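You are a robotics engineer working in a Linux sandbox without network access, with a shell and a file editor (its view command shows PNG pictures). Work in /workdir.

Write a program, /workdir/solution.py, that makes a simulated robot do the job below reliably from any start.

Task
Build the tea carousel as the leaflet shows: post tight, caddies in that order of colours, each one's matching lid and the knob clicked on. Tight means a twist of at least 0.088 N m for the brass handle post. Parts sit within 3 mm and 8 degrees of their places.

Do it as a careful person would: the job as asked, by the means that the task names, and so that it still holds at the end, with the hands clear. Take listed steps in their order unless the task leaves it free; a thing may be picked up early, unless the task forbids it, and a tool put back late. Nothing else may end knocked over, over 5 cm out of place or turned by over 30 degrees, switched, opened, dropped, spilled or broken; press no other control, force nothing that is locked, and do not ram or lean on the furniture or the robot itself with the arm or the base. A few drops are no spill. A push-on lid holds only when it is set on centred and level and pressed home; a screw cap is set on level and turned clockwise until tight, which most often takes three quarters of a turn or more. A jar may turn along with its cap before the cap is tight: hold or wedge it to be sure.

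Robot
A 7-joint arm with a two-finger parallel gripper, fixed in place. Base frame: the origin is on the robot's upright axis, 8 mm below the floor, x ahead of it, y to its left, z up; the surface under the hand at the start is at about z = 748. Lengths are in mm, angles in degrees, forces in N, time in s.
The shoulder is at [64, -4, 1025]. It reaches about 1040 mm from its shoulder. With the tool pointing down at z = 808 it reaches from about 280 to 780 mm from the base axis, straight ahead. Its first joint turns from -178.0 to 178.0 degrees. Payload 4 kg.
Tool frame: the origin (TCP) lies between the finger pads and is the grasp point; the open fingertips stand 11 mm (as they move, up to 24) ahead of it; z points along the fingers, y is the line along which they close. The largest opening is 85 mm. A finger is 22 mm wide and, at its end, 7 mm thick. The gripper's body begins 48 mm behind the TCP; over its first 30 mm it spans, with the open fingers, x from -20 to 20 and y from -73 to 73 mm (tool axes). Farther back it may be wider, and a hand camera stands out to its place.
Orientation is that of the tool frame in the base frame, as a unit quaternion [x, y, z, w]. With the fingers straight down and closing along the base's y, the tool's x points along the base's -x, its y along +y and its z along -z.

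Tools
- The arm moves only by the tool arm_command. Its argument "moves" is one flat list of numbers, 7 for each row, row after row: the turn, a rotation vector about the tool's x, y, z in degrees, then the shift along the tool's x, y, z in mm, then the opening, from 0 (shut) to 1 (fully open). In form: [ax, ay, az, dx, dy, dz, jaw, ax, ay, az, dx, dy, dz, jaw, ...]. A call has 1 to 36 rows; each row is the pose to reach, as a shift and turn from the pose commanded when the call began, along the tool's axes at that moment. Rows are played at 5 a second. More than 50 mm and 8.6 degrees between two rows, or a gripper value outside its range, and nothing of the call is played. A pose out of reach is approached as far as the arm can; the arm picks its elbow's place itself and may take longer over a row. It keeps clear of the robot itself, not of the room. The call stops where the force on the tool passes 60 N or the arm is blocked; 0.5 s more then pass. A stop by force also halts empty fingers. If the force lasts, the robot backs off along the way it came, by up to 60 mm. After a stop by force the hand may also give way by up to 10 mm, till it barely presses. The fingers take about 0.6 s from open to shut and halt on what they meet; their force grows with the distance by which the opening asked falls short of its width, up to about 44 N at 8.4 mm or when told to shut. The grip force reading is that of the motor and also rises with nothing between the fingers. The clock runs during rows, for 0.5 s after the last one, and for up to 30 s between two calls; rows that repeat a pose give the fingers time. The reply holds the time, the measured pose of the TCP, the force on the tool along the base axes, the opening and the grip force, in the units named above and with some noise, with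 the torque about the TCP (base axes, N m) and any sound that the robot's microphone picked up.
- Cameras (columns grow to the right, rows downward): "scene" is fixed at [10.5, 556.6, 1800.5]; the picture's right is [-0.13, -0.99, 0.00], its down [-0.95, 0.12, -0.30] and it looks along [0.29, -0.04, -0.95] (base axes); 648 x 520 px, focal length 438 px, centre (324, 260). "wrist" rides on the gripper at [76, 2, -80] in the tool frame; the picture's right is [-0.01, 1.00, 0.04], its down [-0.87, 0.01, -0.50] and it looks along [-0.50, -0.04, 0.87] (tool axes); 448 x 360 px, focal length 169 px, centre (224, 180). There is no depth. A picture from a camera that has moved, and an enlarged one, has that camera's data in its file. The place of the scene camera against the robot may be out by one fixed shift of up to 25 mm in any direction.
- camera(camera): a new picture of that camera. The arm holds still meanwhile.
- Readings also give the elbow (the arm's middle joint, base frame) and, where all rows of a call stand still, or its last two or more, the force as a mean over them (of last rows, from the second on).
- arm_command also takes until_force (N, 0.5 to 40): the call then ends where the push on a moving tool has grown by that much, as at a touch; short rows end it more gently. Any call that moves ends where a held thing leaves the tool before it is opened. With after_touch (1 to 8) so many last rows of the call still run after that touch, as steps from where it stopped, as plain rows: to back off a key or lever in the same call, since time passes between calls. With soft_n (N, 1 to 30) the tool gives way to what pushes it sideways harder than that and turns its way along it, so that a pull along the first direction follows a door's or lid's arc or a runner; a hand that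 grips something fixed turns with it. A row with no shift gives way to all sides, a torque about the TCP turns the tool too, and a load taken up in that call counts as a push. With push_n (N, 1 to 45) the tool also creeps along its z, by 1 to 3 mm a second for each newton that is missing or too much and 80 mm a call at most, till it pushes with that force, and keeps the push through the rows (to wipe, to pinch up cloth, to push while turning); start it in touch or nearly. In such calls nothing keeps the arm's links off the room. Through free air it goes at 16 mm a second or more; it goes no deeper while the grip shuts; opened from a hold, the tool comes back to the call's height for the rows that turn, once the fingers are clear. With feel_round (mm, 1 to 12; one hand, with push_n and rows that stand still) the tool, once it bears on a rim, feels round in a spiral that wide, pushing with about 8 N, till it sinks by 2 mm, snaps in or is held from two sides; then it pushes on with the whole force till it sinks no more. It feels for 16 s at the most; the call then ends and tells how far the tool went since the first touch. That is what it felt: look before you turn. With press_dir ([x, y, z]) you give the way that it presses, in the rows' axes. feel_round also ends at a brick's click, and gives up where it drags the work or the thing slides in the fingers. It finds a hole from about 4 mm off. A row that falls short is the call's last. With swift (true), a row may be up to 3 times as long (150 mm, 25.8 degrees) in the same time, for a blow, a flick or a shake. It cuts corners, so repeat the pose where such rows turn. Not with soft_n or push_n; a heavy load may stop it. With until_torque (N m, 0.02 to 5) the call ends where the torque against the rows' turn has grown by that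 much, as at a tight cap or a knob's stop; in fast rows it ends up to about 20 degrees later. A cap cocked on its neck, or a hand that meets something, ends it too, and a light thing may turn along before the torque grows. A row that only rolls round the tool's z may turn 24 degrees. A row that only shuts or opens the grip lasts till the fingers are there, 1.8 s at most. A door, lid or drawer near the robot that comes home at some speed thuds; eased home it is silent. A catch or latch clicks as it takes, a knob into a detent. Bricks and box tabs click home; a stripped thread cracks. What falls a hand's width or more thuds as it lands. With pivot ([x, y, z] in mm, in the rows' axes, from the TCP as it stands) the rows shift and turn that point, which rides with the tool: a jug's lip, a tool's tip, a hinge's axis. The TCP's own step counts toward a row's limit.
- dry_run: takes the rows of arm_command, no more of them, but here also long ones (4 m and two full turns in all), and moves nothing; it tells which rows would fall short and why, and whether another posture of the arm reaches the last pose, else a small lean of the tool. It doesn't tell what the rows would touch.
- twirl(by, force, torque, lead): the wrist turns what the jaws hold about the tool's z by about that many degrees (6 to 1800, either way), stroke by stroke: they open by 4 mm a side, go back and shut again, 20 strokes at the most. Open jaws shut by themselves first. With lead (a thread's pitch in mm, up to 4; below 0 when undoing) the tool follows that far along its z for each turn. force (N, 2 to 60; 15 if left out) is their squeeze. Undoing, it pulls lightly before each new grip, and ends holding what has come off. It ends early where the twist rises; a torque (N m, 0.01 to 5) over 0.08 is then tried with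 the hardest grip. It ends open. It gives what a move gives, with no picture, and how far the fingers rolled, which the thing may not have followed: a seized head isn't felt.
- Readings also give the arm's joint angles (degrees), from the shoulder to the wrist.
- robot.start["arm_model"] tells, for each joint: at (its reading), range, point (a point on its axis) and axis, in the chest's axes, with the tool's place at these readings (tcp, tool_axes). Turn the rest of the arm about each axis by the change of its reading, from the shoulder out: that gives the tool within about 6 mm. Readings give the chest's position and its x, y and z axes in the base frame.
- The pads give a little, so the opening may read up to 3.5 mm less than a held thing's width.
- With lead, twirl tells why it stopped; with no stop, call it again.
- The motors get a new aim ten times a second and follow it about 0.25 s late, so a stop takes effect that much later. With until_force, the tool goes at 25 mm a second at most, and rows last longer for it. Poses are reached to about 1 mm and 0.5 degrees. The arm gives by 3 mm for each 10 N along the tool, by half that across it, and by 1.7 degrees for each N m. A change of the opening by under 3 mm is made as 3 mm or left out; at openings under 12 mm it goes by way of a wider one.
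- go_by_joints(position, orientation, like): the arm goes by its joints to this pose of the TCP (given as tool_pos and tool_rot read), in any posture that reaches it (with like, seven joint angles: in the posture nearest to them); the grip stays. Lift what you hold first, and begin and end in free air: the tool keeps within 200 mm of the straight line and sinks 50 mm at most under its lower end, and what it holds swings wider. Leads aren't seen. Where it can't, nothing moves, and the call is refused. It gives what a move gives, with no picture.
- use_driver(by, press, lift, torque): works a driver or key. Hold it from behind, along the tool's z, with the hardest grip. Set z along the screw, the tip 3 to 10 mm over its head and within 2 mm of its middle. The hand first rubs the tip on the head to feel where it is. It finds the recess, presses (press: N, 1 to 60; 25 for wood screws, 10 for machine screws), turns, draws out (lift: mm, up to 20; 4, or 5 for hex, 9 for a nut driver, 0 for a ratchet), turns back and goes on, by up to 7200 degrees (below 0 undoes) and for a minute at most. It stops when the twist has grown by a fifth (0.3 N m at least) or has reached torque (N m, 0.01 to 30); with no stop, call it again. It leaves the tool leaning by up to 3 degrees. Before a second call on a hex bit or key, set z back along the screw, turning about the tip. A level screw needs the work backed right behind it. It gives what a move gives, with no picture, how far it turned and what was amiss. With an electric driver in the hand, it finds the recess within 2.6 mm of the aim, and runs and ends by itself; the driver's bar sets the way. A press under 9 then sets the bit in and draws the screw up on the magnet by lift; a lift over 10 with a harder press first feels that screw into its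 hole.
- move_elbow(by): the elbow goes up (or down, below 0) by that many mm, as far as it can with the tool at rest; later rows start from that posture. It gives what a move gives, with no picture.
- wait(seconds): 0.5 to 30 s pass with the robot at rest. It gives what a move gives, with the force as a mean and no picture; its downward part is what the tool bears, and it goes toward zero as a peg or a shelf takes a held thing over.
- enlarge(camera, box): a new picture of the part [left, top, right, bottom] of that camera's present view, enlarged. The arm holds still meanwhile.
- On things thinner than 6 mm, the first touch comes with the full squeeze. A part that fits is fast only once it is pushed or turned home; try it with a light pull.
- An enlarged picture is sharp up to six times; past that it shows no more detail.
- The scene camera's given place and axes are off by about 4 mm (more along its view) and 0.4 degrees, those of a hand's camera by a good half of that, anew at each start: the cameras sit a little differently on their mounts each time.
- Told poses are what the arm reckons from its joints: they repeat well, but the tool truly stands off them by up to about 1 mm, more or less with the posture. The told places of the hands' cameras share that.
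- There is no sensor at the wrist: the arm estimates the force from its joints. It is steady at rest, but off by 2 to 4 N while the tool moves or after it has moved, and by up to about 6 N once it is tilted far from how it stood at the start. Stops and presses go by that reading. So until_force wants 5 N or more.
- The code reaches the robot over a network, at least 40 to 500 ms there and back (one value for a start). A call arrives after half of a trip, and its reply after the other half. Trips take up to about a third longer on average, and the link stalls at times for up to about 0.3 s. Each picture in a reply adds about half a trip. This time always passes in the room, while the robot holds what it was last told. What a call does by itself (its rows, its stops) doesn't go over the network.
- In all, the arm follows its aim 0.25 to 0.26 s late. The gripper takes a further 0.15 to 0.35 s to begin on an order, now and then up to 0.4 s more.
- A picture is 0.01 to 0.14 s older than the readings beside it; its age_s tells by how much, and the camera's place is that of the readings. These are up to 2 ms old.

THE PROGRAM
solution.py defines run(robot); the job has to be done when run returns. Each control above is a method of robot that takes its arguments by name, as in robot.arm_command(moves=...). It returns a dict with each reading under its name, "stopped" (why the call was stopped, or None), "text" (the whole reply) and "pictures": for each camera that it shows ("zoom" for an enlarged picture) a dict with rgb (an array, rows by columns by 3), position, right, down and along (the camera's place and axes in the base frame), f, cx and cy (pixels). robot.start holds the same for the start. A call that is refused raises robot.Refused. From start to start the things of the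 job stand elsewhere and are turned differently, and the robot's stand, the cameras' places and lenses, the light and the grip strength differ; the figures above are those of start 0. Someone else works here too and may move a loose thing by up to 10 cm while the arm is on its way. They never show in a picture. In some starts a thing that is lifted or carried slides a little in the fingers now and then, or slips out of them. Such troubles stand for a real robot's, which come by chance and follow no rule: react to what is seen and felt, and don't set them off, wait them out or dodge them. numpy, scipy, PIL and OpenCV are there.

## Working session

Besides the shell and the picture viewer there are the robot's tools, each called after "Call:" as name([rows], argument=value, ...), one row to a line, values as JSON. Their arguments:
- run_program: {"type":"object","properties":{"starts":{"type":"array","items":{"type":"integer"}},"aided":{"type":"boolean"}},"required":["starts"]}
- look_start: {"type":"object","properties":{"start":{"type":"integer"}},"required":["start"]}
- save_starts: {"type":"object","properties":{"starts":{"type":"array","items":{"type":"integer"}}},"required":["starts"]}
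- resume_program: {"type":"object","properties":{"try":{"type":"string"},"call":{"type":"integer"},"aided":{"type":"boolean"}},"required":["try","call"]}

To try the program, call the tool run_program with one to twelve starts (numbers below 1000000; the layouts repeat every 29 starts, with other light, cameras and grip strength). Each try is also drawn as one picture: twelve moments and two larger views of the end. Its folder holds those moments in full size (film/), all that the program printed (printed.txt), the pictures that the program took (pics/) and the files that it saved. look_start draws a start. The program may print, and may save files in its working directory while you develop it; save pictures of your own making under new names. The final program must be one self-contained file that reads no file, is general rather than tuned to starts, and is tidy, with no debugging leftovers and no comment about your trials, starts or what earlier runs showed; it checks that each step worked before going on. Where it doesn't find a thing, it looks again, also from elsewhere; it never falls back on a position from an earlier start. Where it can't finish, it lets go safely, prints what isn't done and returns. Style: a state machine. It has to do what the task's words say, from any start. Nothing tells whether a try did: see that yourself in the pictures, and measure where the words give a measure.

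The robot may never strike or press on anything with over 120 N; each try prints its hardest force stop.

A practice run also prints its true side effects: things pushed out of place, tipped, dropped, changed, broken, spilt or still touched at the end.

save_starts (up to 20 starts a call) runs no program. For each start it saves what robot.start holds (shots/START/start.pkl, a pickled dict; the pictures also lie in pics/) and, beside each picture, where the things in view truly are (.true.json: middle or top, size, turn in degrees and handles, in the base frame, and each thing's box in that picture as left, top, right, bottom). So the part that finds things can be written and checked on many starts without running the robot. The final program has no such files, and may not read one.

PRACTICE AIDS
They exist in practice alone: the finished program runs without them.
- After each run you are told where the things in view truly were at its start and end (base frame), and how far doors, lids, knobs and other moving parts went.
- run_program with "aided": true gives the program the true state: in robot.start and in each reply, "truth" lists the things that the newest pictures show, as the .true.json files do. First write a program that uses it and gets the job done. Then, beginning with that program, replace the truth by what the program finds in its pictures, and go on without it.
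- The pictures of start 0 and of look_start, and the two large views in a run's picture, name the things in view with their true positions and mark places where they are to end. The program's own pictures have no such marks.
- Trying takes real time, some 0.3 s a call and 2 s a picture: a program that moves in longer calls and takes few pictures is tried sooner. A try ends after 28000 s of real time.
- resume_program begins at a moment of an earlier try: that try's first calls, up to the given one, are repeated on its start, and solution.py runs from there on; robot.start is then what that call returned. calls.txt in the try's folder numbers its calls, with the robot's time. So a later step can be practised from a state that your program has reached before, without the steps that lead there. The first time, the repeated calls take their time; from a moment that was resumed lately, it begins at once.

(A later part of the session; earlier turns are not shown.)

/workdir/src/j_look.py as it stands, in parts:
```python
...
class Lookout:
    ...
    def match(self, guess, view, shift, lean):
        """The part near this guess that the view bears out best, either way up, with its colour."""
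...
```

Call:
run_program(starts=[10,13,15,30,32,33,35,36,37,39,40,44], aided=true)

```text
start 10: the program ran to its end; ended at 1656 s after 729 calls; force stops 0; side effects: none; picture: runs/021_start10/film.png
truly, at the start (base frame, mm): marble carousel foot middle [315.0, 593.0, 797.0], turned -50.0 degrees; steel bearing middle [6.0, 703.0, 761.0], turned 31.0 degrees; wooden turntable middle [182.0, 746.0, 777.0], turned 8.0 degrees; blue tea caddy middle [361.0, 348.0, 785.0], turned 30.0 degrees; yellow tea caddy middle [372.0, 745.0, 781.0], turned 50.0 degrees; red tea caddy middle [428.0, 512.0, 785.0], turned 26.0 degrees; green tea caddy middle [597.0, 318.0, 776.0], turned -45.0 degrees; white tea caddy middle [577.0, 385.0, 785.0], turned -132.0 degrees; black tea caddy middle [461.0, 586.0, 785.0], turned 39.0 degrees; brass handle post middle [37.0, 640.0, 767.0], turned 174.0 degrees; wooden knob middle [243.0, 457.0, 771.0], turned 91.0 degrees; blue caddy lid middle [449.0, 210.0, 760.0], turned 141.0 degrees; yellow caddy lid middle [352.0, 452.0, 764.0], turned -78.0 degrees; red caddy lid middle [523.0, 567.0, 762.0], turned -39.0 degrees; green caddy lid middle [176.0, 526.0, 764.0], turned 99.0 degrees; white caddy lid middle [684.0, 385.0, 755.0], turned 76.0 degrees
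truly, at the end (base frame, mm): wooden turntable middle [317.0, 595.0, 804.0], turned 152.0 degrees; blue tea caddy middle [369.0, 568.0, 819.0], turned -123.0 degrees; yellow tea caddy middle [367.0, 626.0, 819.0], turned -125.0 degrees; red tea caddy middle [315.0, 654.0, 819.0], turned -5.0 degrees; green tea caddy middle [266.0, 622.0, 819.0], turned 25.0 degrees; white tea caddy middle [269.0, 564.0, 819.0], turned -35.0 degrees; black tea caddy middle [320.0, 538.0, 819.0], turned 98.0 degrees; brass handle post middle [317.0, 595.0, 863.0], turned -39.0 degrees; wooden knob middle [317.0, 595.0, 906.0], turned 28.0 degrees; blue caddy lid middle [369.0, 568.0, 845.0], turned 143.0 degrees; yellow caddy lid middle [367.0, 626.0, 845.0], turned -15.0 degrees; red caddy lid middle [315.0, 654.0, 845.0], turned -48.0 degrees; green caddy lid middle [266.0, 622.0, 845.0], turned -93.0 degrees; white caddy lid middle [269.0, 564.0, 845.0], turned -113.0 degrees; black caddy lid middle [320.0, 538.0, 845.0], turned -11.0 degrees; tea carousel board middle [309.0, 566.0, 752.0], turned -47.0 degrees
Colours, clockwise from above: red, yellow, blue, black, white, green
The post took a twist of 0.33 N m.
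Setback in MOUNT (red lid): the red caddy is not where it was expected
The carousel is built.

start 13: the program ran to its end; ended at 1544 s after 652 calls; force stops 0; side effects: none; picture: runs/021_start13/film.png
truly, at the start (base frame, mm): marble carousel foot middle [616.0, 275.0, 784.0], turned -67.0 degrees; steel bearing middle [406.0, 565.0, 747.0], turned -54.0 degrees; wooden turntable middle [575.0, 474.0, 764.0], turned -92.0 degrees; green tea caddy middle [686.0, -119.0, 763.0], turned -108.0 degrees; yellow tea caddy middle [514.0, -127.0, 763.0], turned 55.0 degrees; red tea caddy middle [683.0, 80.0, 772.0], turned -160.0 degrees; blue tea caddy middle [723.0, -4.0, 767.0], turned -4.0 degrees; white tea caddy middle [577.0, 128.0, 772.0], turned -79.0 degrees; black tea caddy middle [438.0, 247.0, 772.0], turned 103.0 degrees; brass handle post middle [402.0, 476.0, 755.0], turned 72.0 degrees; wooden knob middle [388.0, 382.0, 758.0], turned 144.0 degrees; green caddy lid middle [495.0, -28.0, 751.0], turned 101.0 degrees; yellow caddy lid middle [420.0, -121.0, 743.0], turned -111.0 degrees; red caddy lid middle [402.0, 70.0, 751.0], turned 58.0 degrees; blue caddy lid middle [486.0, 116.0, 751.0], turned -40.0 degrees; white caddy lid middle [585.0, 70.0, 751.0], turned 32.0 degrees
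truly, at the end (base frame, mm): wooden turntable middle [618.0, 274.0, 790.0], turned -147.0 degrees; green tea caddy middle [621.0, 216.0, 805.0], turned 84.0 degrees; yellow tea caddy middle [670.0, 247.0, 805.0], turned 56.0 degrees; red tea caddy middle [667.0, 305.0, 805.0], turned 116.0 degrees; blue tea caddy middle [615.0, 332.0, 805.0], turned 86.0 degrees; white tea caddy middle [566.0, 300.0, 805.0], turned -48.0 degrees; black tea caddy middle [569.0, 242.0, 805.0], turned -170.0 degrees; brass handle post middle [618.0, 275.0, 849.0], turned 115.0 degrees; wooden knob middle [618.0, 275.0, 892.0], turned 56.0 degrees; green caddy lid middle [621.0, 216.0, 831.0], turned 16.0 degrees; yellow caddy lid middle [670.0, 247.0, 831.0], turned -90.0 degrees; red caddy lid middle [667.0, 305.0, 831.0], turned 107.0 degrees; blue caddy lid middle [615.0, 332.0, 831.0], turned 144.0 degrees; white caddy lid middle [566.0, 300.0, 831.0], turned 172.0 degrees; black caddy lid middle [569.0, 242.0, 831.0], turned 26.0 degrees; tea carousel board middle [541.0, 262.0, 739.0], turned -89.0 degrees
Colours, clockwise from above: red, yellow, green, black, white, blue
The post took a twist of 0.53 N m.
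The carousel is built.

start 15: the program ran to its end; ended at 1887 s after 810 calls; force stops 0; side effects: none; picture: runs/021_start15/film.png
truly, at the start (base frame, mm): marble carousel foot middle [287.0, 666.0, 796.0], turned -51.0 degrees; steel bearing middle [23.0, 714.0, 754.0], turned -82.0 degrees; wooden turntable middle [151.0, 806.0, 774.0], turned -8.0 degrees; blue tea caddy middle [396.0, 454.0, 782.0], turned -139.0 degrees; yellow tea caddy middle [535.0, 336.0, 774.0], turned -137.0 degrees; red tea caddy middle [375.0, 583.0, 782.0], turned -94.0 degrees; green tea caddy middle [491.0, 263.0, 774.0], turned 77.0 degrees; white tea caddy middle [475.0, 619.0, 782.0], turned 72.0 degrees; black tea caddy middle [104.0, 536.0, 779.0], turned 18.0 degrees; brass handle post middle [186.0, 534.0, 763.0], turned 52.0 degrees; wooden knob middle [-19.0, 668.0, 767.0], turned -29.0 degrees; blue caddy lid middle [462.0, 385.0, 758.0], turned -6.0 degrees; yellow caddy lid middle [399.0, 319.0, 758.0], turned -59.0 degrees; red caddy lid middle [522.0, 506.0, 758.0], turned -21.0 degrees; green caddy lid middle [260.0, 486.0, 758.0], turned 50.0 degrees; white caddy lid middle [630.0, 420.0, 750.0], turned 135.0 degrees
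truly, at the end (base frame, mm): wooden turntable middle [276.0, 640.0, 804.0], turned -70.0 degrees; blue tea caddy middle [341.0, 629.0, 821.0], turned -64.0 degrees; yellow tea caddy middle [319.0, 692.0, 821.0], turned 29.0 degrees; red tea caddy middle [253.0, 703.0, 821.0], turned 160.0 degrees; green tea caddy middle [210.0, 651.0, 821.0], turned -137.0 degrees; white tea caddy middle [234.0, 589.0, 821.0], turned 24.0 degrees; black tea caddy middle [299.0, 577.0, 821.0], turned -138.0 degrees; brass handle post middle [275.0, 640.0, 872.0], turned 83.0 degrees; wooden knob middle [275.0, 640.0, 921.0], turned -96.0 degrees; blue caddy lid middle [341.0, 629.0, 851.0], turned 78.0 degrees; yellow caddy lid middle [319.0, 692.0, 851.0], turned 149.0 degrees; red caddy lid middle [253.0, 703.0, 851.0], turned 60.0 degrees; green caddy lid middle [210.0, 651.0, 851.0], turned -14.0 degrees; white caddy lid middle [234.0, 589.0, 851.0], turned 68.0 degrees; black caddy lid middle [299.0, 577.0, 851.0], turned -77.0 degrees; tea carousel board middle [265.0, 631.0, 746.0], turned -40.0 degrees
Colours, clockwise from above: red, yellow, blue, black, white, green
Setback in CHECK (post): the post does not sit in its place
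Setback in CHECK (post): the post does not sit in its place
The post took a twist of 0.80 N m.
The carousel is built.

start 30: the program ran to its end; ended at 1287 s after 599 calls; force stops 0; side effects: none; picture: runs/021_start30/film.png
truly, at the start (base frame, mm): marble carousel foot middle [558.0, 206.0, 803.0], turned -87.0 degrees; steel bearing middle [432.0, 581.0, 753.0], turned 100.0 degrees; wooden turntable middle [623.0, 419.0, 780.0], turned -55.0 degrees; red tea caddy middle [675.0, -31.0, 789.0], turned -8.0 degrees; yellow tea caddy middle [625.0, -189.0, 780.0], turned -97.0 degrees; green tea caddy middle [672.0, 200.0, 789.0], turned 96.0 degrees; blue tea caddy middle [394.0, -58.0, 789.0], turned -80.0 degrees; white tea caddy middle [714.0, -96.0, 785.0], turned 84.0 degrees; black tea caddy middle [671.0, 76.0, 789.0], turned -119.0 degrees; brass handle post middle [384.0, 459.0, 766.0], turned 69.0 degrees; wooden knob middle [416.0, 280.0, 774.0], turned 87.0 degrees; red caddy lid middle [424.0, -206.0, 757.0], turned -88.0 degrees; yellow caddy lid middle [512.0, 71.0, 765.0], turned -170.0 degrees; green caddy lid middle [412.0, -131.0, 765.0], turned 72.0 degrees; blue caddy lid middle [416.0, 155.0, 765.0], turned -61.0 degrees; white caddy lid middle [426.0, 62.0, 765.0], turned 148.0 degrees
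truly, at the end (base frame, mm): wooden turntable middle [556.0, 206.0, 810.0], turned 30.0 degrees; red tea caddy middle [556.0, 140.0, 827.0], turned -68.0 degrees; yellow tea caddy middle [613.0, 173.0, 827.0], turned -158.0 degrees; green tea caddy middle [613.0, 239.0, 827.0], turned 172.0 degrees; blue tea caddy middle [557.0, 271.0, 827.0], turned -68.0 degrees; white tea caddy middle [500.0, 240.0, 827.0], turned 7.0 degrees; black tea caddy middle [500.0, 173.0, 827.0], turned 155.0 degrees; brass handle post middle [555.0, 207.0, 876.0], turned 50.0 degrees; wooden knob middle [555.0, 207.0, 925.0], turned 40.0 degrees; red caddy lid middle [556.0, 140.0, 856.0], turned -59.0 degrees; yellow caddy lid middle [613.0, 173.0, 856.0], turned -108.0 degrees; green caddy lid middle [613.0, 239.0, 856.0], turned 28.0 degrees; blue caddy lid middle [557.0, 271.0, 856.0], turned -60.0 degrees; white caddy lid middle [500.0, 240.0, 856.0], turned 0.0 degrees; black caddy lid middle [500.0, 173.0, 856.0], turned -28.0 degrees; tea carousel board middle [547.0, 190.0, 753.0], turned -91.0 degrees
Colours, clockwise from above: green, yellow, red, black, white, blue
The post took a twist of 0.47 N m.
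The carousel is built.

start 32: the program ran to its end; ended at 1928 s after 767 calls; force stops 0; side effects: none; picture: runs/021_start32/film.png
truly, at the start (base frame, mm): marble carousel foot middle [265.0, 613.0, 781.0], turned -44.0 degrees; steel bearing middle [-38.0, 764.0, 744.0], turned -101.0 degrees; wooden turntable middle [153.0, 792.0, 761.0], turned -61.0 degrees; red tea caddy middle [556.0, 461.0, 769.0], turned -148.0 degrees; yellow tea caddy middle [354.0, 413.0, 769.0], turned -157.0 degrees; green tea caddy middle [452.0, 654.0, 758.0], turned -69.0 degrees; blue tea caddy middle [504.0, 507.0, 769.0], turned 161.0 degrees; white tea caddy middle [394.0, 207.0, 760.0], turned 119.0 degrees; black tea caddy middle [439.0, 461.0, 769.0], turned -50.0 degrees; brass handle post middle [94.0, 600.0, 751.0], turned 158.0 degrees; wooden knob middle [388.0, 544.0, 755.0], turned 84.0 degrees; red caddy lid middle [292.0, 475.0, 747.0], turned -143.0 degrees; yellow caddy lid middle [147.0, 517.0, 747.0], turned -31.0 degrees; green caddy lid middle [537.0, 315.0, 739.0], turned 69.0 degrees; blue caddy lid middle [364.0, 258.0, 747.0], turned -165.0 degrees; white caddy lid middle [439.0, 261.0, 739.0], turned -39.0 degrees
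truly, at the end (base frame, mm): wooden turntable middle [269.0, 615.0, 788.0], turned 43.0 degrees; red tea caddy middle [326.0, 597.0, 803.0], turned -145.0 degrees; yellow tea caddy middle [313.0, 655.0, 803.0], turned 78.0 degrees; green tea caddy middle [256.0, 673.0, 803.0], turned 65.0 degrees; blue tea caddy middle [212.0, 633.0, 803.0], turned -160.0 degrees; white tea caddy middle [225.0, 575.0, 803.0], turned -174.0 degrees; black tea caddy middle [284.0, 563.0, 808.0], turned -164.0 degrees; brass handle post middle [268.0, 616.0, 848.0], turned -143.0 degrees; wooden knob middle [268.0, 616.0, 892.0], turned 124.0 degrees; red caddy lid middle [326.0, 597.0, 830.0], turned 140.0 degrees; yellow caddy lid middle [313.0, 655.0, 830.0], turned -18.0 degrees; green caddy lid middle [256.0, 673.0, 830.0], turned 127.0 degrees; blue caddy lid middle [212.0, 633.0, 830.0], turned -123.0 degrees; white caddy lid middle [225.0, 575.0, 830.0], turned 3.0 degrees; black caddy lid middle [288.0, 570.0, 833.0], turned 166.0 degrees; tea carousel board middle [261.0, 601.0, 736.0], turned -50.0 degrees
Colours, clockwise from above: green, yellow, red, black, white, blue
The post took a twist of 0.28 N m.
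Setback in PICK (red lid): the fingers met something beside the red lid
Setback in PICK (white lid): the fingers met something beside the white lid
Setback in PICK (white lid): the fingers met something beside the white lid
Setback in PICK (white lid): the fingers met something beside the white lid
Not done: black lid

start 33: the program ran to its end; ended at 508 s after 262 calls; force stops 0; side effects: tea post on the floor; picture: runs/021_start33/film.png
truly, at the start (base frame, mm): marble carousel foot middle [610.0, 368.0, 794.0], turned -12.0 degrees; steel bearing middle [355.0, 673.0, 753.0], turned -122.0 degrees; wooden turntable middle [553.0, 563.0, 772.0], turned 163.0 degrees; green tea caddy middle [528.0, 243.0, 780.0], turned -46.0 degrees; yellow tea caddy middle [670.0, 54.0, 780.0], turned -126.0 degrees; red tea caddy middle [602.0, 179.0, 780.0], turned -103.0 degrees; blue tea caddy middle [541.0, 128.0, 780.0], turned 98.0 degrees; white tea caddy middle [404.0, 266.0, 780.0], turned 28.0 degrees; black tea caddy middle [619.0, 248.0, 780.0], turned -132.0 degrees; brass handle post middle [332.0, 475.0, 757.0], turned -176.0 degrees; wooden knob middle [394.0, 475.0, 765.0], turned -17.0 degrees; green caddy lid middle [376.0, 330.0, 757.0], turned 68.0 degrees; yellow caddy lid middle [420.0, 33.0, 757.0], turned -117.0 degrees; red caddy lid middle [681.0, 9.0, 753.0], turned 13.0 degrees; blue caddy lid middle [391.0, -50.0, 748.0], turned -84.0 degrees; white caddy lid middle [547.0, -45.0, 748.0], turned -48.0 degrees
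truly, at the end (base frame, mm): wooden turntable middle [608.0, 370.0, 801.0], turned 73.0 degrees; green tea caddy middle [523.0, 244.0, 780.0], turned -46.0 degrees; yellow tea caddy middle [669.0, 58.0, 780.0], turned -127.0 degrees; red tea caddy middle [598.0, 183.0, 780.0], turned -104.0 degrees; blue tea caddy middle [538.0, 131.0, 780.0], turned 99.0 degrees; black tea caddy middle [373.0, 568.0, 780.0], turned -99.0 degrees; brass handle post middle [190.0, 308.0, 13.0], turned 169.0 degrees; wooden knob middle [387.0, 474.0, 765.0], turned -15.0 degrees; green caddy lid middle [371.0, 330.0, 757.0], turned 68.0 degrees; yellow caddy lid middle [418.0, 32.0, 757.0], turned -115.0 degrees; red caddy lid middle [681.0, 10.0, 753.0], turned 10.0 degrees; blue caddy lid middle [391.0, -50.0, 748.0], turned -84.0 degrees; white caddy lid middle [547.0, -45.0, 748.0], turned -48.0 degrees; black caddy lid middle [475.0, 196.0, 757.0], turned -116.0 degrees; tea carousel board middle [500.0, 351.0, 745.0], turned -86.0 degrees
Colours, clockwise from above: red, yellow, green, black, white, blue
Setback in PICK (post): the post is not where it was expected
Not done: post, knob, red caddy, yellow caddy, green caddy, black caddy, white caddy, blue caddy, red lid, yellow lid, green lid, black lid, white lid, blue lid

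start 35: the program ran to its end; ended at 1422 s after 648 calls; force stops 0; side effects: none; picture: runs/021_start35/film.png
truly, at the start (base frame, mm): marble carousel foot middle [286.0, 619.0, 784.0], turned -149.0 degrees; steel bearing middle [12.0, 737.0, 748.0], turned 105.0 degrees; wooden turntable middle [203.0, 806.0, 765.0], turned -155.0 degrees; green tea caddy middle [563.0, 273.0, 764.0], turned 33.0 degrees; yellow tea caddy middle [611.0, 478.0, 772.0], turned -80.0 degrees; red tea caddy middle [636.0, 421.0, 772.0], turned 48.0 degrees; blue tea caddy middle [507.0, 558.0, 772.0], turned 121.0 degrees; white tea caddy middle [484.0, 460.0, 772.0], turned 67.0 degrees; black tea caddy middle [436.0, 495.0, 772.0], turned 50.0 degrees; brass handle post middle [330.0, 481.0, 755.0], turned 140.0 degrees; wooden knob middle [291.0, 438.0, 759.0], turned -96.0 degrees; green caddy lid middle [379.0, 300.0, 751.0], turned 32.0 degrees; yellow caddy lid middle [466.0, 283.0, 751.0], turned -15.0 degrees; red caddy lid middle [431.0, 694.0, 751.0], turned -110.0 degrees; blue caddy lid middle [219.0, 510.0, 751.0], turned -56.0 degrees; white caddy lid middle [516.0, 364.0, 751.0], turned -28.0 degrees
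truly, at the end (base frame, mm): wooden turntable middle [280.0, 615.0, 791.0], turned 159.0 degrees; green tea caddy middle [334.0, 594.0, 806.0], turned 46.0 degrees; yellow tea caddy middle [325.0, 651.0, 806.0], turned 46.0 degrees; red tea caddy middle [271.0, 671.0, 806.0], turned -119.0 degrees; blue tea caddy middle [226.0, 635.0, 806.0], turned 106.0 degrees; white tea caddy middle [234.0, 578.0, 806.0], turned 121.0 degrees; black tea caddy middle [289.0, 557.0, 806.0], turned 151.0 degrees; brass handle post middle [279.0, 615.0, 850.0], turned -10.0 degrees; wooden knob middle [279.0, 615.0, 892.0], turned -35.0 degrees; green caddy lid middle [334.0, 594.0, 832.0], turned -42.0 degrees; yellow caddy lid middle [325.0, 651.0, 832.0], turned -155.0 degrees; red caddy lid middle [271.0, 671.0, 832.0], turned 140.0 degrees; blue caddy lid middle [226.0, 635.0, 832.0], turned 43.0 degrees; white caddy lid middle [234.0, 578.0, 832.0], turned 42.0 degrees; black caddy lid middle [289.0, 557.0, 832.0], turned -28.0 degrees; tea carousel board middle [315.0, 589.0, 740.0], turned -49.0 degrees
Colours, clockwise from above: red, yellow, green, black, white, blue
The post took a twist of 0.30 N m.
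The carousel is built.

start 36: the program ran to its end; ended at 1502 s after 703 calls; force stops 0; side effects: none; picture: runs/021_start36/film.png
truly, at the start (base frame, mm): marble carousel foot middle [213.0, 552.0, 792.0], turned -27.0 degrees; steel bearing middle [-117.0, 649.0, 751.0], turned 111.0 degrees; wooden turntable middle [74.0, 686.0, 771.0], turned 9.0 degrees; red tea caddy middle [378.0, 616.0, 762.0], turned -41.0 degrees; yellow tea caddy middle [297.0, 444.0, 779.0], turned 142.0 degrees; green tea caddy middle [281.0, 628.0, 779.0], turned -131.0 degrees; blue tea caddy middle [484.0, 281.0, 770.0], turned -24.0 degrees; white tea caddy middle [562.0, 334.0, 770.0], turned -127.0 degrees; black tea caddy middle [434.0, 491.0, 779.0], turned 57.0 degrees; brass handle post middle [152.0, 432.0, 761.0], turned 91.0 degrees; wooden knob middle [39.0, 543.0, 765.0], turned 31.0 degrees; red caddy lid middle [228.0, 324.0, 757.0], turned -180.0 degrees; yellow caddy lid middle [248.0, 409.0, 757.0], turned 103.0 degrees; green caddy lid middle [419.0, 178.0, 748.0], turned -142.0 degrees; blue caddy lid middle [361.0, 411.0, 757.0], turned -55.0 degrees; white caddy lid middle [544.0, 438.0, 756.0], turned 50.0 degrees
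truly, at the end (base frame, mm): wooden turntable middle [215.0, 557.0, 798.0], turned -45.0 degrees; red tea caddy middle [274.0, 572.0, 814.0], turned -97.0 degrees; yellow tea caddy middle [231.0, 616.0, 814.0], turned -112.0 degrees; green tea caddy middle [171.0, 599.0, 814.0], turned -173.0 degrees; blue tea caddy middle [157.0, 540.0, 814.0], turned 81.0 degrees; white tea caddy middle [199.0, 498.0, 814.0], turned -172.0 degrees; black tea caddy middle [258.0, 513.0, 814.0], turned 52.0 degrees; brass handle post middle [215.0, 556.0, 861.0], turned -18.0 degrees; wooden knob middle [215.0, 556.0, 905.0], turned 145.0 degrees; red caddy lid middle [274.0, 572.0, 842.0], turned 73.0 degrees; yellow caddy lid middle [231.0, 616.0, 842.0], turned -150.0 degrees; green caddy lid middle [171.0, 599.0, 842.0], turned 104.0 degrees; blue caddy lid middle [157.0, 540.0, 842.0], turned 157.0 degrees; white caddy lid middle [199.0, 498.0, 842.0], turned 34.0 degrees; black caddy lid middle [258.0, 513.0, 842.0], turned 97.0 degrees; tea carousel board middle [212.0, 519.0, 745.0], turned -41.0 degrees
Colours, clockwise from above: green, yellow, red, black, white, blue
The post took a twist of 0.35 N m.
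The carousel is built.

start 37: the program ran to its end; ended at 1840 s after 767 calls; force stops 0; side effects: none; picture: runs/021_start37/film.png
truly, at the start (base frame, mm): marble carousel foot middle [404.0, 528.0, 792.0], turned -67.0 degrees; steel bearing middle [124.0, 699.0, 753.0], turned 127.0 degrees; wooden turntable middle [282.0, 732.0, 771.0], turned -65.0 degrees; green tea caddy middle [524.0, 566.0, 779.0], turned 177.0 degrees; yellow tea caddy middle [460.0, 434.0, 779.0], turned -17.0 degrees; red tea caddy middle [694.0, 474.0, 762.0], turned 128.0 degrees; blue tea caddy middle [538.0, 120.0, 770.0], turned 169.0 degrees; white tea caddy middle [768.0, 289.0, 762.0], turned 40.0 degrees; black tea caddy middle [579.0, 353.0, 779.0], turned 98.0 degrees; brass handle post middle [341.0, 450.0, 761.0], turned -47.0 degrees; wooden knob middle [169.0, 626.0, 764.0], turned 50.0 degrees; green caddy lid middle [396.0, 281.0, 757.0], turned -166.0 degrees; yellow caddy lid middle [572.0, 468.0, 757.0], turned 176.0 degrees; red caddy lid middle [467.0, 172.0, 757.0], turned -166.0 degrees; blue caddy lid middle [339.0, 354.0, 757.0], turned -149.0 degrees; white caddy lid middle [644.0, 256.0, 754.0], turned -43.0 degrees
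truly, at the end (base frame, mm): wooden turntable middle [405.0, 529.0, 799.0], turned 80.0 degrees; green tea caddy middle [453.0, 487.0, 815.0], turned -86.0 degrees; red tea caddy middle [417.0, 589.0, 815.0], turned 132.0 degrees; blue tea caddy middle [357.0, 569.0, 815.0], turned -108.0 degrees; white tea caddy middle [346.0, 507.0, 815.0], turned -123.0 degrees; black tea caddy middle [394.0, 466.0, 815.0], turned -153.0 degrees; brass handle post middle [404.0, 529.0, 863.0], turned 102.0 degrees; wooden knob middle [404.0, 529.0, 909.0], turned -13.0 degrees; green caddy lid middle [453.0, 487.0, 844.0], turned 122.0 degrees; yellow caddy lid middle [464.0, 549.0, 844.0], turned 136.0 degrees; red caddy lid middle [417.0, 589.0, 844.0], turned -129.0 degrees; blue caddy lid middle [357.0, 569.0, 844.0], turned -123.0 degrees; white caddy lid middle [346.0, 507.0, 844.0], turned 172.0 degrees; black caddy lid middle [394.0, 466.0, 844.0], turned 43.0 degrees; tea carousel board middle [394.0, 512.0, 744.0], turned -52.0 degrees; tea carousel leaflet middle [578.0, 790.0, 873.0], turned -56.0 degrees
Colours, clockwise from above: red, yellow, green, black, white, blue
The post took a twist of 0.70 N m.
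The carousel is built.

start 39: the program ran to its end; ended at 1759 s after 667 calls; force stops 0; side effects: none; picture: runs/021_start39/film.png
truly, at the start (base frame, mm): marble carousel foot middle [315.0, 593.0, 797.0], turned -50.0 degrees; steel bearing middle [6.0, 703.0, 761.0], turned 31.0 degrees; wooden turntable middle [182.0, 746.0, 777.0], turned 8.0 degrees; blue tea caddy middle [361.0, 348.0, 785.0], turned 30.0 degrees; yellow tea caddy middle [372.0, 745.0, 781.0], turned 50.0 degrees; red tea caddy middle [428.0, 512.0, 785.0], turned 26.0 degrees; green tea caddy middle [597.0, 318.0, 776.0], turned -45.0 degrees; white tea caddy middle [577.0, 385.0, 785.0], turned -132.0 degrees; black tea caddy middle [461.0, 586.0, 785.0], turned 39.0 degrees; brass handle post middle [41.0, 639.0, 767.0], turned -115.0 degrees; wooden knob middle [243.0, 457.0, 771.0], turned 91.0 degrees; blue caddy lid middle [448.0, 210.0, 760.0], turned 140.0 degrees; yellow caddy lid middle [352.0, 452.0, 764.0], turned -78.0 degrees; red caddy lid middle [523.0, 567.0, 762.0], turned -39.0 degrees; green caddy lid middle [176.0, 526.0, 764.0], turned 99.0 degrees; white caddy lid middle [684.0, 385.0, 755.0], turned 76.0 degrees
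truly, at the end (base frame, mm): wooden turntable middle [317.0, 593.0, 804.0], turned 37.0 degrees; yellow tea caddy middle [364.0, 629.0, 819.0], turned 14.0 degrees; red tea caddy middle [311.0, 651.0, 819.0], turned -15.0 degrees; green tea caddy middle [264.0, 615.0, 819.0], turned 138.0 degrees; white tea caddy middle [271.0, 559.0, 819.0], turned -75.0 degrees; black tea caddy middle [325.0, 536.0, 819.0], turned 104.0 degrees; brass handle post middle [317.0, 593.0, 863.0], turned 9.0 degrees; wooden knob middle [317.0, 593.0, 906.0], turned -163.0 degrees; blue caddy lid middle [371.0, 571.0, 845.0], turned 152.0 degrees; yellow caddy lid middle [364.0, 629.0, 845.0], turned 158.0 degrees; red caddy lid middle [311.0, 651.0, 845.0], turned -148.0 degrees; green caddy lid middle [264.0, 615.0, 845.0], turned -163.0 degrees; white caddy lid middle [271.0, 559.0, 845.0], turned -112.0 degrees; black caddy lid middle [325.0, 536.0, 845.0], turned -62.0 degrees; tea carousel board middle [309.0, 566.0, 752.0], turned -47.0 degrees; tea carousel leaflet middle [571.0, 794.0, 881.0], turned -43.0 degrees
Colours, clockwise from above: red, yellow, blue, black, white, green
The post took a twist of 0.35 N m.
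The carousel is built.

start 40: the program ran to its end; ended at 1415 s after 638 calls; force stops 0; side effects: none; picture: runs/021_start40/film.png
truly, at the start (base frame, mm): marble carousel foot middle [401.0, 514.0, 781.0], turned -58.0 degrees; steel bearing middle [66.0, 692.0, 744.0], turned -67.0 degrees; wooden turntable middle [267.0, 727.0, 761.0], turned -134.0 degrees; red tea caddy middle [525.0, 657.0, 752.0], turned 131.0 degrees; yellow tea caddy middle [578.0, 442.0, 769.0], turned 23.0 degrees; green tea caddy middle [481.0, 425.0, 769.0], turned 133.0 degrees; blue tea caddy middle [703.0, 268.0, 760.0], turned 47.0 degrees; white tea caddy middle [595.0, 350.0, 769.0], turned -8.0 degrees; black tea caddy middle [263.0, 432.0, 769.0], turned -72.0 degrees; brass handle post middle [204.0, 607.0, 751.0], turned -152.0 degrees; wooden knob middle [121.0, 561.0, 746.0], turned -18.0 degrees; red caddy lid middle [597.0, 237.0, 748.0], turned 176.0 degrees; yellow caddy lid middle [476.0, 179.0, 748.0], turned 166.0 degrees; green caddy lid middle [543.0, 290.0, 748.0], turned -25.0 degrees; blue caddy lid middle [353.0, 273.0, 744.0], turned 77.0 degrees; white caddy lid middle [227.0, 505.0, 748.0], turned -5.0 degrees
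truly, at the end (base frame, mm): wooden turntable middle [402.0, 517.0, 788.0], turned 55.0 degrees; red tea caddy middle [376.0, 569.0, 803.0], turned -13.0 degrees; yellow tea caddy middle [343.0, 520.0, 803.0], turned 78.0 degrees; green tea caddy middle [369.0, 467.0, 803.0], turned -162.0 degrees; blue tea caddy middle [428.0, 462.0, 803.0], turned 77.0 degrees; white tea caddy middle [461.0, 511.0, 803.0], turned -131.0 degrees; black tea caddy middle [435.0, 564.0, 803.0], turned 40.0 degrees; brass handle post middle [402.0, 516.0, 848.0], turned -83.0 degrees; wooden knob middle [402.0, 516.0, 891.0], turned -69.0 degrees; red caddy lid middle [376.0, 569.0, 830.0], turned -155.0 degrees; yellow caddy lid middle [343.0, 520.0, 830.0], turned 145.0 degrees; green caddy lid middle [369.0, 467.0, 830.0], turned -135.0 degrees; blue caddy lid middle [428.0, 462.0, 830.0], turned 27.0 degrees; white caddy lid middle [461.0, 511.0, 830.0], turned 80.0 degrees; black caddy lid middle [435.0, 564.0, 830.0], turned 160.0 degrees; tea carousel board middle [379.0, 509.0, 736.0], turned -52.0 degrees
Colours, clockwise from above: green, yellow, red, black, white, blue
The post took a twist of 0.27 N m.
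The carousel is built.

start 44: the program ran to its end; ended at 1889 s after 842 calls; force stops 0; side effects: none; picture: runs/021_start44/film.png
truly, at the start (base frame, mm): marble carousel foot middle [287.0, 666.0, 796.0], turned -51.0 degrees; steel bearing middle [23.0, 714.0, 754.0], turned -82.0 degrees; wooden turntable middle [151.0, 806.0, 774.0], turned -8.0 degrees; blue tea caddy middle [396.0, 454.0, 782.0], turned -139.0 degrees; yellow tea caddy middle [535.0, 336.0, 774.0], turned -137.0 degrees; red tea caddy middle [375.0, 583.0, 782.0], turned -94.0 degrees; green tea caddy middle [491.0, 263.0, 774.0], turned 77.0 degrees; white tea caddy middle [475.0, 619.0, 782.0], turned 72.0 degrees; black tea caddy middle [98.0, 530.0, 778.0], turned 19.0 degrees; brass handle post middle [187.0, 534.0, 763.0], turned 52.0 degrees; wooden knob middle [-19.0, 668.0, 767.0], turned -29.0 degrees; blue caddy lid middle [462.0, 385.0, 758.0], turned -6.0 degrees; yellow caddy lid middle [399.0, 319.0, 758.0], turned -59.0 degrees; red caddy lid middle [522.0, 506.0, 758.0], turned -21.0 degrees; green caddy lid middle [260.0, 486.0, 758.0], turned 50.0 degrees; white caddy lid middle [630.0, 420.0, 750.0], turned 135.0 degrees
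truly, at the end (base frame, mm): wooden turntable middle [283.0, 653.0, 804.0], turned 114.0 degrees; blue tea caddy middle [349.0, 646.0, 821.0], turned -163.0 degrees; yellow tea caddy middle [323.0, 707.0, 821.0], turned -43.0 degrees; red tea caddy middle [256.0, 714.0, 821.0], turned 90.0 degrees; green tea caddy middle [217.0, 659.0, 821.0], turned 152.0 degrees; white tea caddy middle [245.0, 599.0, 821.0], turned 16.0 degrees; black tea caddy middle [310.0, 592.0, 821.0], turned 47.0 degrees; brass handle post middle [282.0, 653.0, 872.0], turned 87.0 degrees; wooden knob middle [282.0, 653.0, 921.0], turned -142.0 degrees; blue caddy lid middle [349.0, 646.0, 851.0], turned 25.0 degrees; yellow caddy lid middle [323.0, 707.0, 851.0], turned -29.0 degrees; red caddy lid middle [256.0, 714.0, 851.0], turned 96.0 degrees; green caddy lid middle [217.0, 659.0, 851.0], turned -71.0 degrees; white caddy lid middle [245.0, 599.0, 851.0], turned -167.0 degrees; black caddy lid middle [310.0, 592.0, 851.0], turned 95.0 degrees; tea carousel board middle [265.0, 631.0, 746.0], turned -40.0 degrees
Colours, clockwise from above: red, yellow, blue, black, white, green
Setback in PICK (foot): stopped in row 4: the arm was blocked; the commanded pose is now the measured one
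Setback in PICK (foot): stopped in row 4: the arm was blocked; the commanded pose is now the measured one
Setback in PICK (foot): stopped in row 4: the arm was blocked; the commanded pose is now the measured one
The post took a twist of 0.49 N m.
The carousel is built.
```

```bash
cd /workdir; tmp/say 021_start33 | grep -n -A28 "PICK post" | head -60 | cut -c1-170
```

```text
57:PICK post n 162 t 328.7 real 671
58-plan inf None
59-plan 5.1 (((-52.5),5),51,34)
60-plan 0.9 (((0.0),0),0,34)
61-plan 1.2 (((105.0),11),1,34)
62-plan 7.5 (((-52.5),9),45,34)
63-refit 165 FAILED post
64:SETBACK PICK post the post is not where it was expected
65-RECOVER post n 165 t 345.9 real 691
66-id 170 g0.63 t104 -> post [360.4,447.4,766.5] t104.4 q0.02 e-76 d 1.0 | nothing
67-follow 172 turntable [608.2,369.7,778.1] t0.0 q0.70 e1692 d [0.2,-0.6,0.2] spin -0.0 |[0.2,-0.3,-0.2] t0
68-SEARCH post n 172 t 359.1 real 700
69-CHOOSE post n 184 t 369.7 real 722
70-SEARCH post n 184 t 369.7 real 722
71-CHOOSE post n 221 t 435.7 real 787
72-SEARCH post n 221 t 435.7 real 787
73-CHOOSE post n 258 t 501.3 real 844
74-RETIRE post n 258 t 501.3 real 844
75-REPORT post n 262 t 507.8 real 847
76-END real 847
```

```bash
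cd /workdir && python3 tmp/moved.py 021_start33 | cut -c1-200 | head -30; cat tmp/moved.py | head -30
```

```text
021_start33 green caddy 141(PICK turntable)->145(PICK turntable) [528.0, 243.0, 780.0] [522.0, 244.0, 780.0] d 6 tilt 0
021_start33 post 141(PICK turntable)->145(PICK turntable) [332.0, 475.0, 757.0] [190.0, 308.0, 13.0] d 219 tilt 95
021_start33 knob 141(PICK turntable)->145(PICK turntable) [394.0, 475.0, 765.0] [387.0, 474.0, 765.0] d 7 tilt 0
import json,sys,re,numpy as np
for name in sys.argv[1:]:
    d=f'/workdir/runs/{name}'; meta=json.load(open(d+'/meta.json')); st=[]
    for l in open(d+'/log.txt'):
        m=re.match(r'# STATE (\w+) (.*) n (\d+) t',l)
        if m: st.append((int(m[3]),m[1],m[2]))
    last={}
    for n,m in meta.items():
        n=int(n); s=([x for x in st if x[0]<n] or [(0,'','')])[-1]
        for t in m['truth'] or []:
            w=t['name'].split(); k=(w[0]+' '+w[-1]) if w[-1] in('lid','caddy') else w[-1]
            if k in last:
                n0,c0,s0=last[k]; dd=np.linalg.norm(np.subtract(t['centre'],c0)[:2])
                tt=last.get('turntable',(0,[0,0,0]))[1]; on=np.linalg.norm(np.subtract(t['centre'],tt)[:2])<70
                if dd>6 and not on and not (k==s[2] and s[1] in('MOUNT','PUT_ASIDE','CHECK')): print(name,k,f'{n0}({s0[1]} {s0[2]})->{n}({s[1]} {s[2]})',c0,t['centre'],'d',round(dd),'tilt',t['tilt'])
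            last[k]=(n,t['centre'],s)
```

```bash
cd /workdir && tmp/say 021_start33 | sed -n 1,57p | cut -c1-150; python3 - <<'EOF'
import json
m=json.load(open('/workdir/runs/021_start33/meta.json'))
for n,x in m.items():
    for t in x['truth'] or []:
        if ('post' in t['name'] or 'board' in t['name']) and 100<int(n)<150: print(n,t['name'][-6:],t['centre'],t.get('tilt'),t.get('turn',t.get('yaw')))
EOF
tmp/calls 021_start33 140 162 170
```

```text
MEASURE foot n 1 t 0.0 real 0
READ foot n 25 t 62.3 real 270
SURVEY leaflet n 25 t 62.3 real 273
id 27 g0.92 t0 -> turntable [553.1,563.5,749.1] t0.1 q0.66 e1567 d 2.8 |[0.1,0.5,-0.1] t0
id 30 g1.06 t0 -> blue caddy [541.3,128.2,749.2] t0.4 q0.80 e388 d 3.0 |[0.2,0.1,0.2] t0
id 32 g1.04 t0 -> black caddy [619.0,248.4,749.2] t0.4 q0.77 e368 d 3.2 |[-0.1,0.2,0.2] t0
id 34 g1.00 t0 -> red caddy [602.6,179.3,749.3] t0.4 q0.78 e378 d 3.0 |[0.5,0.1,0.3] t0
id 36 g1.00 t0 -> green caddy [527.8,243.1,749.6] t0.4 q0.80 e392 d 3.0 |[-0.3,-0.1,0.6] t0
id 38 g1.00 t0 -> yellow caddy [670.0,55.0,749.2] t0.3 q0.74 e347 d 3.8 |[-0.1,0.8,0.2] t0
id 40 g0.98 t0 -> white caddy [403.8,265.6,749.6] t0.4 q0.75 e357 d 3.1 |[-0.3,-0.5,0.6] t0
id 42 g1.00 t0 -> blue lid [390.8,-50.2,739.5] t0.1 q0.68 e159 d 7.7 |[-0.2,-0.2,-0.5] t0
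id 44 g0.92 t0 -> black lid [480.0,195.0,749.0] t0.2 q0.67 e153 d 2.5 | nothing
id 46 g0.89 t0 -> green lid [376.2,330.9,748.7] t0.3 q0.69 e164 d 2.2 |[0.2,0.8,-0.2] t0
id 48 g0.84 t0 -> white lid [547.0,-45.6,740.6] t0.2 q0.74 e182 d 6.5 |[0.0,-0.6,0.6] t0
id 50 g0.75 t0 -> yellow lid [419.9,32.5,749.6] t0.2 q0.78 e193 d 3.0 |[-0.2,-0.5,0.6] t0
id 53 g0.40 t0 -> white lid [756.8,340.6,771.4] t83.1 q0.26 e5 d 37.2 | nothing
id 56 g1.05 t0 -> bearing [355.8,673.1,749.4] t0.4 q0.72 e165 d 3.2 |[0.8,0.1,0.5] t0
id 58 g0.72 t0 -> knob [393.9,475.4,749.2] t0.2 q0.78 e148 d 2.7 |[-0.1,0.4,0.2] t0
id 60 g0.26 t95 -> post [361.4,448.0,765.3] t103.3 q0.57 e119 d 3.1 |[0.3,0.9,-1.2] t104
id 62 g0.57 t103 -> post [361.1,447.1,766.1] t103.3 q0.73 e183 d 1.1 |[0.2,0.1,-0.5] t104
SEARCH leaflet n 62 t 141.6 real 423
CHOOSE leaflet n 74 t 154.5 real 448
SEARCH bearing n 74 t 154.5 real 448
id 102 g0.46 t0 -> red lid [679.8,9.7,745.4] t12.2 q0.75 e186 d 1.5 |[-0.0,-0.5,0.2] t12
id 104 g0.75 t12 -> red lid [680.0,10.2,745.4] t12.4 q0.82 e180 d 0.4 |[0.1,-0.1,0.2] t12
CHOOSE bearing n 104 t 204.2 real 507
PICK black caddy n 104 t 204.2 real 507
plan 1.3 (((0.0),0),0,58)
refit 107 black caddy [618.6,247.8,749.6] t0.3 q0.77 e359 d [-0.3,-0.6,0.4] |[-0.2,-0.1,0.6] t0
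refit 112 black caddy [618.7,247.0,774.3] t0.3 q0.70 e270 d [0.6,-0.6,-0.1] |[-0.1,0.1,0.4] t0
PUT_ASIDE black caddy n 112 t 221.0 real 528
id 119 g0.70 t0 -> black caddy [378.2,568.2,749.1] t0.3 q0.79 e381 d 1.2 |[-0.0,0.2,0.1] t0
CHOOSE black caddy n 119 t 239.9 real 549
PICK bearing n 119 t 239.9 real 549
plan 4.2 (((-7.5),2),8,67)
plan 2.8 (((-7.5),2),8,67)
plan 3.7 (((0.0),1),0,67)
refit 121 bearing [355.9,673.0,749.7] t0.2 q0.73 e165 d [0.0,-0.1,0.3] |[0.9,-0.0,0.8] t0
refit 126 bearing [356.2,673.0,774.1] t0.1 q0.67 e120 d [0.4,-0.3,-0.1] |[0.2,0.0,0.3] t0
MOUNT bearing n 126 t 257.3 real 574
refit 128 bearing [610.3,368.3,857.0] t0.1 q0.68 e122 d [-0.1,0.0,-0.2] |[0.3,-0.7,0.2] t0
refit 128 foot [609.8,367.9,751.3] t0.0 q0.75 e184 d [0.1,-0.7,0.2] |[-0.2,-0.0,1.8] t0
CHECK bearing n 136 t 277.9 real 599
follow 138 foot [609.8,368.4,751.1] t0.0 q0.63 e467 d [0.1,-0.2,0.0] spin 0.0 |[-0.2,0.4,1.6] t0
refit 139 bearing [610.3,368.8,769.8] t0.1 q0.73 e146 d [0.6,0.4,0.0] |[0.3,-0.2,-0.1] t0
CHOOSE bearing n 139 t 282.0 real 603
PICK turntable n 139 t 282.0 real 603
plan 2.5 (((-15.0),0),15,44)
refit 141 turntable [553.9,563.1,749.5] t0.1 q0.69 e1215 d [0.8,-0.4,0.4] |[0.8,0.2,0.2] t0
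refit 145 turntable [554.2,562.9,776.4] t0.2 q0.69 e973 d [-0.0,-0.6,2.4] |[0.1,-0.2,0.1] t0
MOUNT turntable n 145 t 297.2 real 621
refit 147 turntable [609.9,368.3,858.6] t0.5 q0.72 e1040 d [-0.1,0.0,0.1] |[0.1,-0.6,0.3] t0
CHECK turntable n 159 t 324.8 real 666
follow 161 turntable [608.0,370.3,777.9] t0.0 q0.67 e1567 d [-0.4,0.3,-0.5] spin -0.6 |[-0.0,0.3,-0.3] t0
refit 162 turntable [608.0,370.3,778.0] t0.0 q0.66 e1548 d [0.0,-0.0,0.1] |[0.0,0.3,-0.3] t0
CHOOSE turntable n 162 t 328.7 real 671
PICK post n 162 t 328.7 real 671
102 e post [332.0, 475.0, 757.0] 104 -176.0
104 e post [332.0, 475.0, 757.0] 104 -176.0
107 e post [332.0, 475.0, 757.0] 104 -176.0
112 e post [332.0, 475.0, 757.0] 104 -176.0
119 e post [332.0, 475.0, 757.0] 104 -176.0
121 e post [332.0, 475.0, 757.0] 104 -176.0
126 e post [332.0, 475.0, 757.0] 104 -176.0
128 e post [332.0, 475.0, 757.0] 104 -176.0
138 e post [332.0, 475.0, 757.0] 104 -176.0
139 e post [332.0, 475.0, 757.0] 104 -176.0
141 e post [332.0, 475.0, 757.0] 104 -176.0
145 e post [190.0, 308.0, 13.0] 95 169.0
147 e post [190.0, 308.0, 13.0] 95 169.0
140 m27} t 289.9 p [551.7,560.2,846.9] F [0.31,-0.22,-0.77] Mz 0.03 w 44.0 0.1 q [49,62,12,44,-20,63,37] 
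142 m15,uf7.0} t 293.8 p [553.0,559.8,794.8] F [0.48,-1.01,-0.48] Mz -0.13 w 44.0 0.0 q [50,65,12,46,-22,58,39] 
143 m3} t 295.4 p [552.9,559.8,794.8] F [0.51,-1.0,-0.11] Mz -0.24 w 30.8 47.9 q [50,65,12,46,-22,58,39] 
144 m6} t 297.2 p [553.1,560.1,819.3] F [0.63,-0.12,-3.32] Mz -0.16 w 30.8 48.1 q [50,63,12,45,-21,60,38] [heard: thud]
146 m20} t 302.5 p [607.5,369.4,901.4] F [0.35,-0.35,-3.96] Mz -0.07 w 30.8 47.7 q [57,52,40,62,-22,65,-39] 
148 m3} t 304.2 p [606.5,369.2,892.0] F [0.46,-0.08,-2.34] Mz -0.12 w 30.8 47.8 q [57,52,40,63,-22,62,-39] 
149 m3} t 305.4 p [607.6,369.7,889.8] F [0.76,-0.4,-2.63] Mz -0.06 w 30.8 47.6 q [57,53,40,63,-22,62,-39] 
150 m3} t 306.6 p [606.7,368.8,887.1] F [0.78,-1.11,-1.99] Mz 0.1 w 30.8 47.6 q [57,53,40,64,-22,62,-39] 
151 m3} t 307.8 p [607.8,369.8,885.4] F [0.47,-1.01,-3.68] Mz 0.02 w 30.8 47.2 q [57,53,40,63,-22,62,-39] 
152 m21,uf7.0} t 309.2 p [606.9,369.1,879.8] F [-0.6,-1.1,-2.5] Mz -0.04 w 30.8 47.8 q [57,53,40,64,-22,61,-39] ["stopped in row 4: FORCE; the commanded pose now lies on 
153 m19,uf7.0} t 311.8 p [606.3,370.4,852.2] F [-1.4,0.2,-2.8] Mz -0.01 w 30.8 47.5 q [57,55,39,66,-23,57,-40] ["stopped in row 10: FORCE; the commanded pose now lies on 
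154 m12,uf7.0} t 313.1 p [606.3,370.4,852.1] F [-2.1,-0.3,-3.4] Mz 0.04 w 30.8 47.8 q [57,55,39,66,-23,58,-40] ["stopped in row 4: FORCE; the commanded pose now lies on t
155 m6,push_n: 9,feel_round: 3,press_dir: [-0.26,-0.0,0.97]} t 317.9 p [604.9,370.7,821.2] F [-1.72,-0.67,0.37] Mz 0.05 w 30.8 47.5 q [58,57,38,69,-23,52,-41] [the tool w
156 m3} t 319.1 p [604.8,371.0,826.3] F [-0.26,-1.57,-2.67] Mz -0.18 w 30.8 47.7 q [58,56,39,69,-23,52,-41] 
157 m6,uf7.0} t 320.9 p [605.4,370.9,821.2] F [-1.48,-1.69,2.57] Mz 0.01 w 30.8 48.0 q [57,57,37,68,-23,53,-39] 
158 m3} t 322.8 p [605.4,370.6,821.4] F [0.79,-1.57,-1.13] Mz -0.02 w 37.2 0.0 q [57,57,37,68,-23,53,-39] 
159 m7} t 324.8 p [605.8,370.6,857.6] F [0.66,-0.5,-1.47] Mz -0.16 w 37.2 0.1 q [57,54,38,66,-22,57,-40] 
160 m16} t 328.7 p [562.0,321.5,983.7] F [0.78,-0.61,-2.02] Mz -0.18 w 85.2 0.0 q [60,40,52,75,-37,70,-93] 
```

View /workdir/runs/021_start33/film.png

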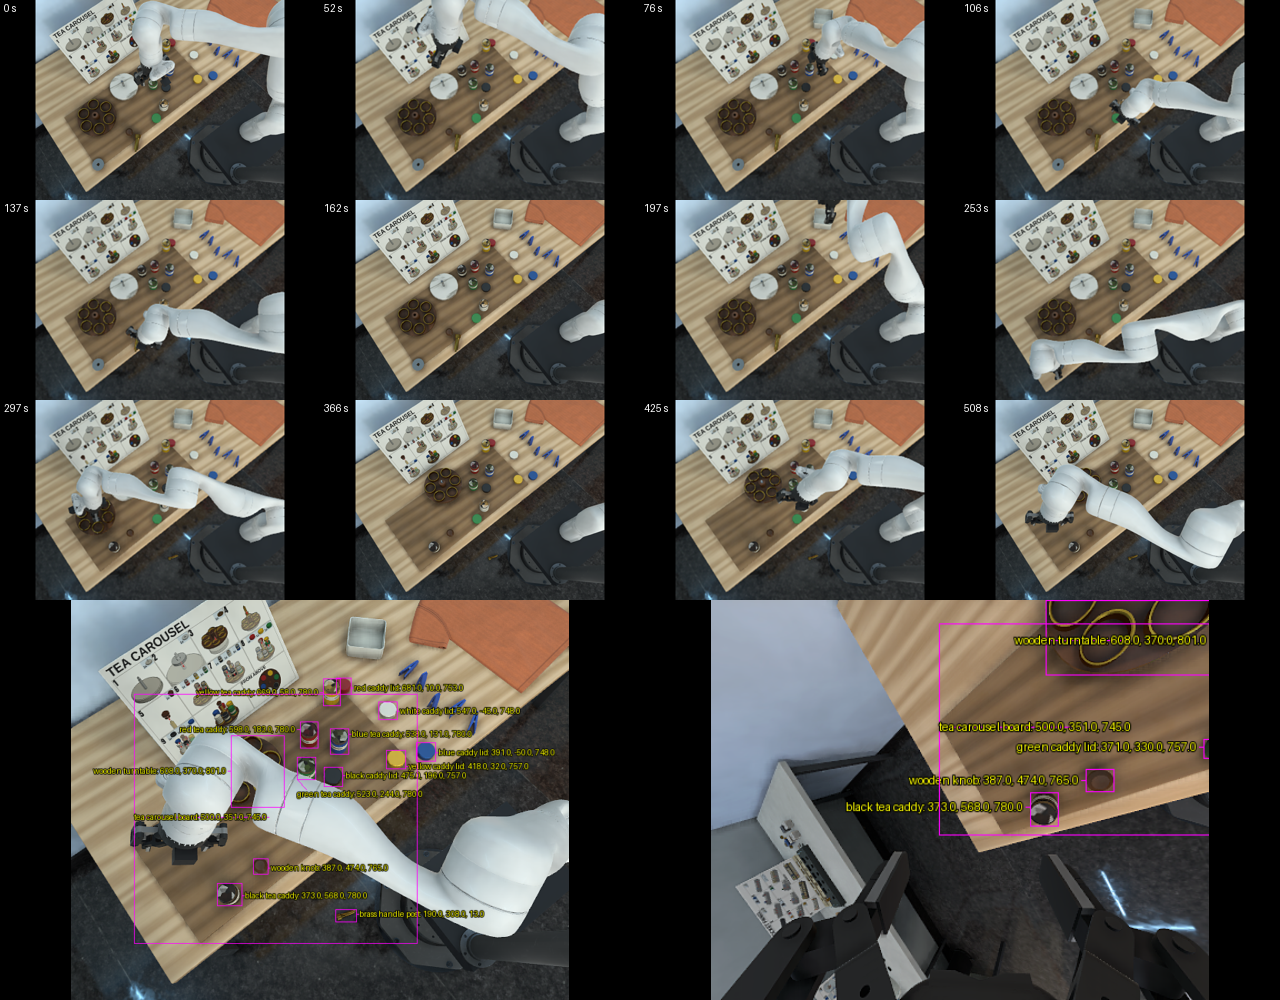

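```bash
cd /workdir && cat > tmp/group.py <<'EOF'
import json,sys,re,numpy as np,collections
for name in sys.argv[1:]:
    d=f'/workdir/runs/{name}'; meta=json.load(open(d+'/meta.json')); st=[]
    for l in open(d+'/log.txt'):
        m=re.match(r'# STATE (\w+) (.*) n (\d+) t',l)
        if m: st.append((int(m[3]),m[1],m[2]))
    last={}; ev=collections.defaultdict(list)
    for n,m in meta.items():
        n=int(n); s=([x for x in st if x[0]<n] or [(0,'','')])[-1]
        for t in m['truth'] or []:
            w=t['name'].split(); k=(w[0]+' '+w[-1]) if w[-1] in('lid','caddy') else w[-1]
            if k in last:
                n0,c0,s0=last[k]; dv=np.subtract(t['centre'],c0)[:2]; dd=np.linalg.norm(dv)
                tt=last.get('turntable',(0,[0,0,0]))[1]; on=np.linalg.norm(np.subtract(t['centre'],tt)[:2])<70
                if 2.5<dd and not on and k!=s[2] and k!='foot': ev[(n,s[1],s[2])].append((k,n0,dv.astype(int).tolist()))
            last[k]=(n,t['centre'],s)
    for k,v in ev.items(): print(name[-2:],k,len(v),v[:3])
EOF
python3 tmp/group.py $(ls runs | grep ^021) | cut -c1-190 | head -70
```

```text
13 (359, 'CHECK', 'black caddy') 1 [('blue caddy', 350, [-3, 0])]
33 (145, 'PICK', 'turntable') 10 [('bearing', 141, [-4, 1]), ('green caddy', 141, [-6, 1]), ('yellow caddy', 141, [-2, 4])]
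36 (102, 'PICK', 'green caddy') 1 [('post', 97, [3, 0])]
37 (115, 'PICK', 'yellow caddy') 1 [('post', 110, [2, 3])]
40 (96, 'PICK', 'bearing') 1 [('post', 91, [-2, 3])]
44 (30, 'SURVEY', 'leaflet') 1 [('blue caddy', 27, [53, 36])]
```

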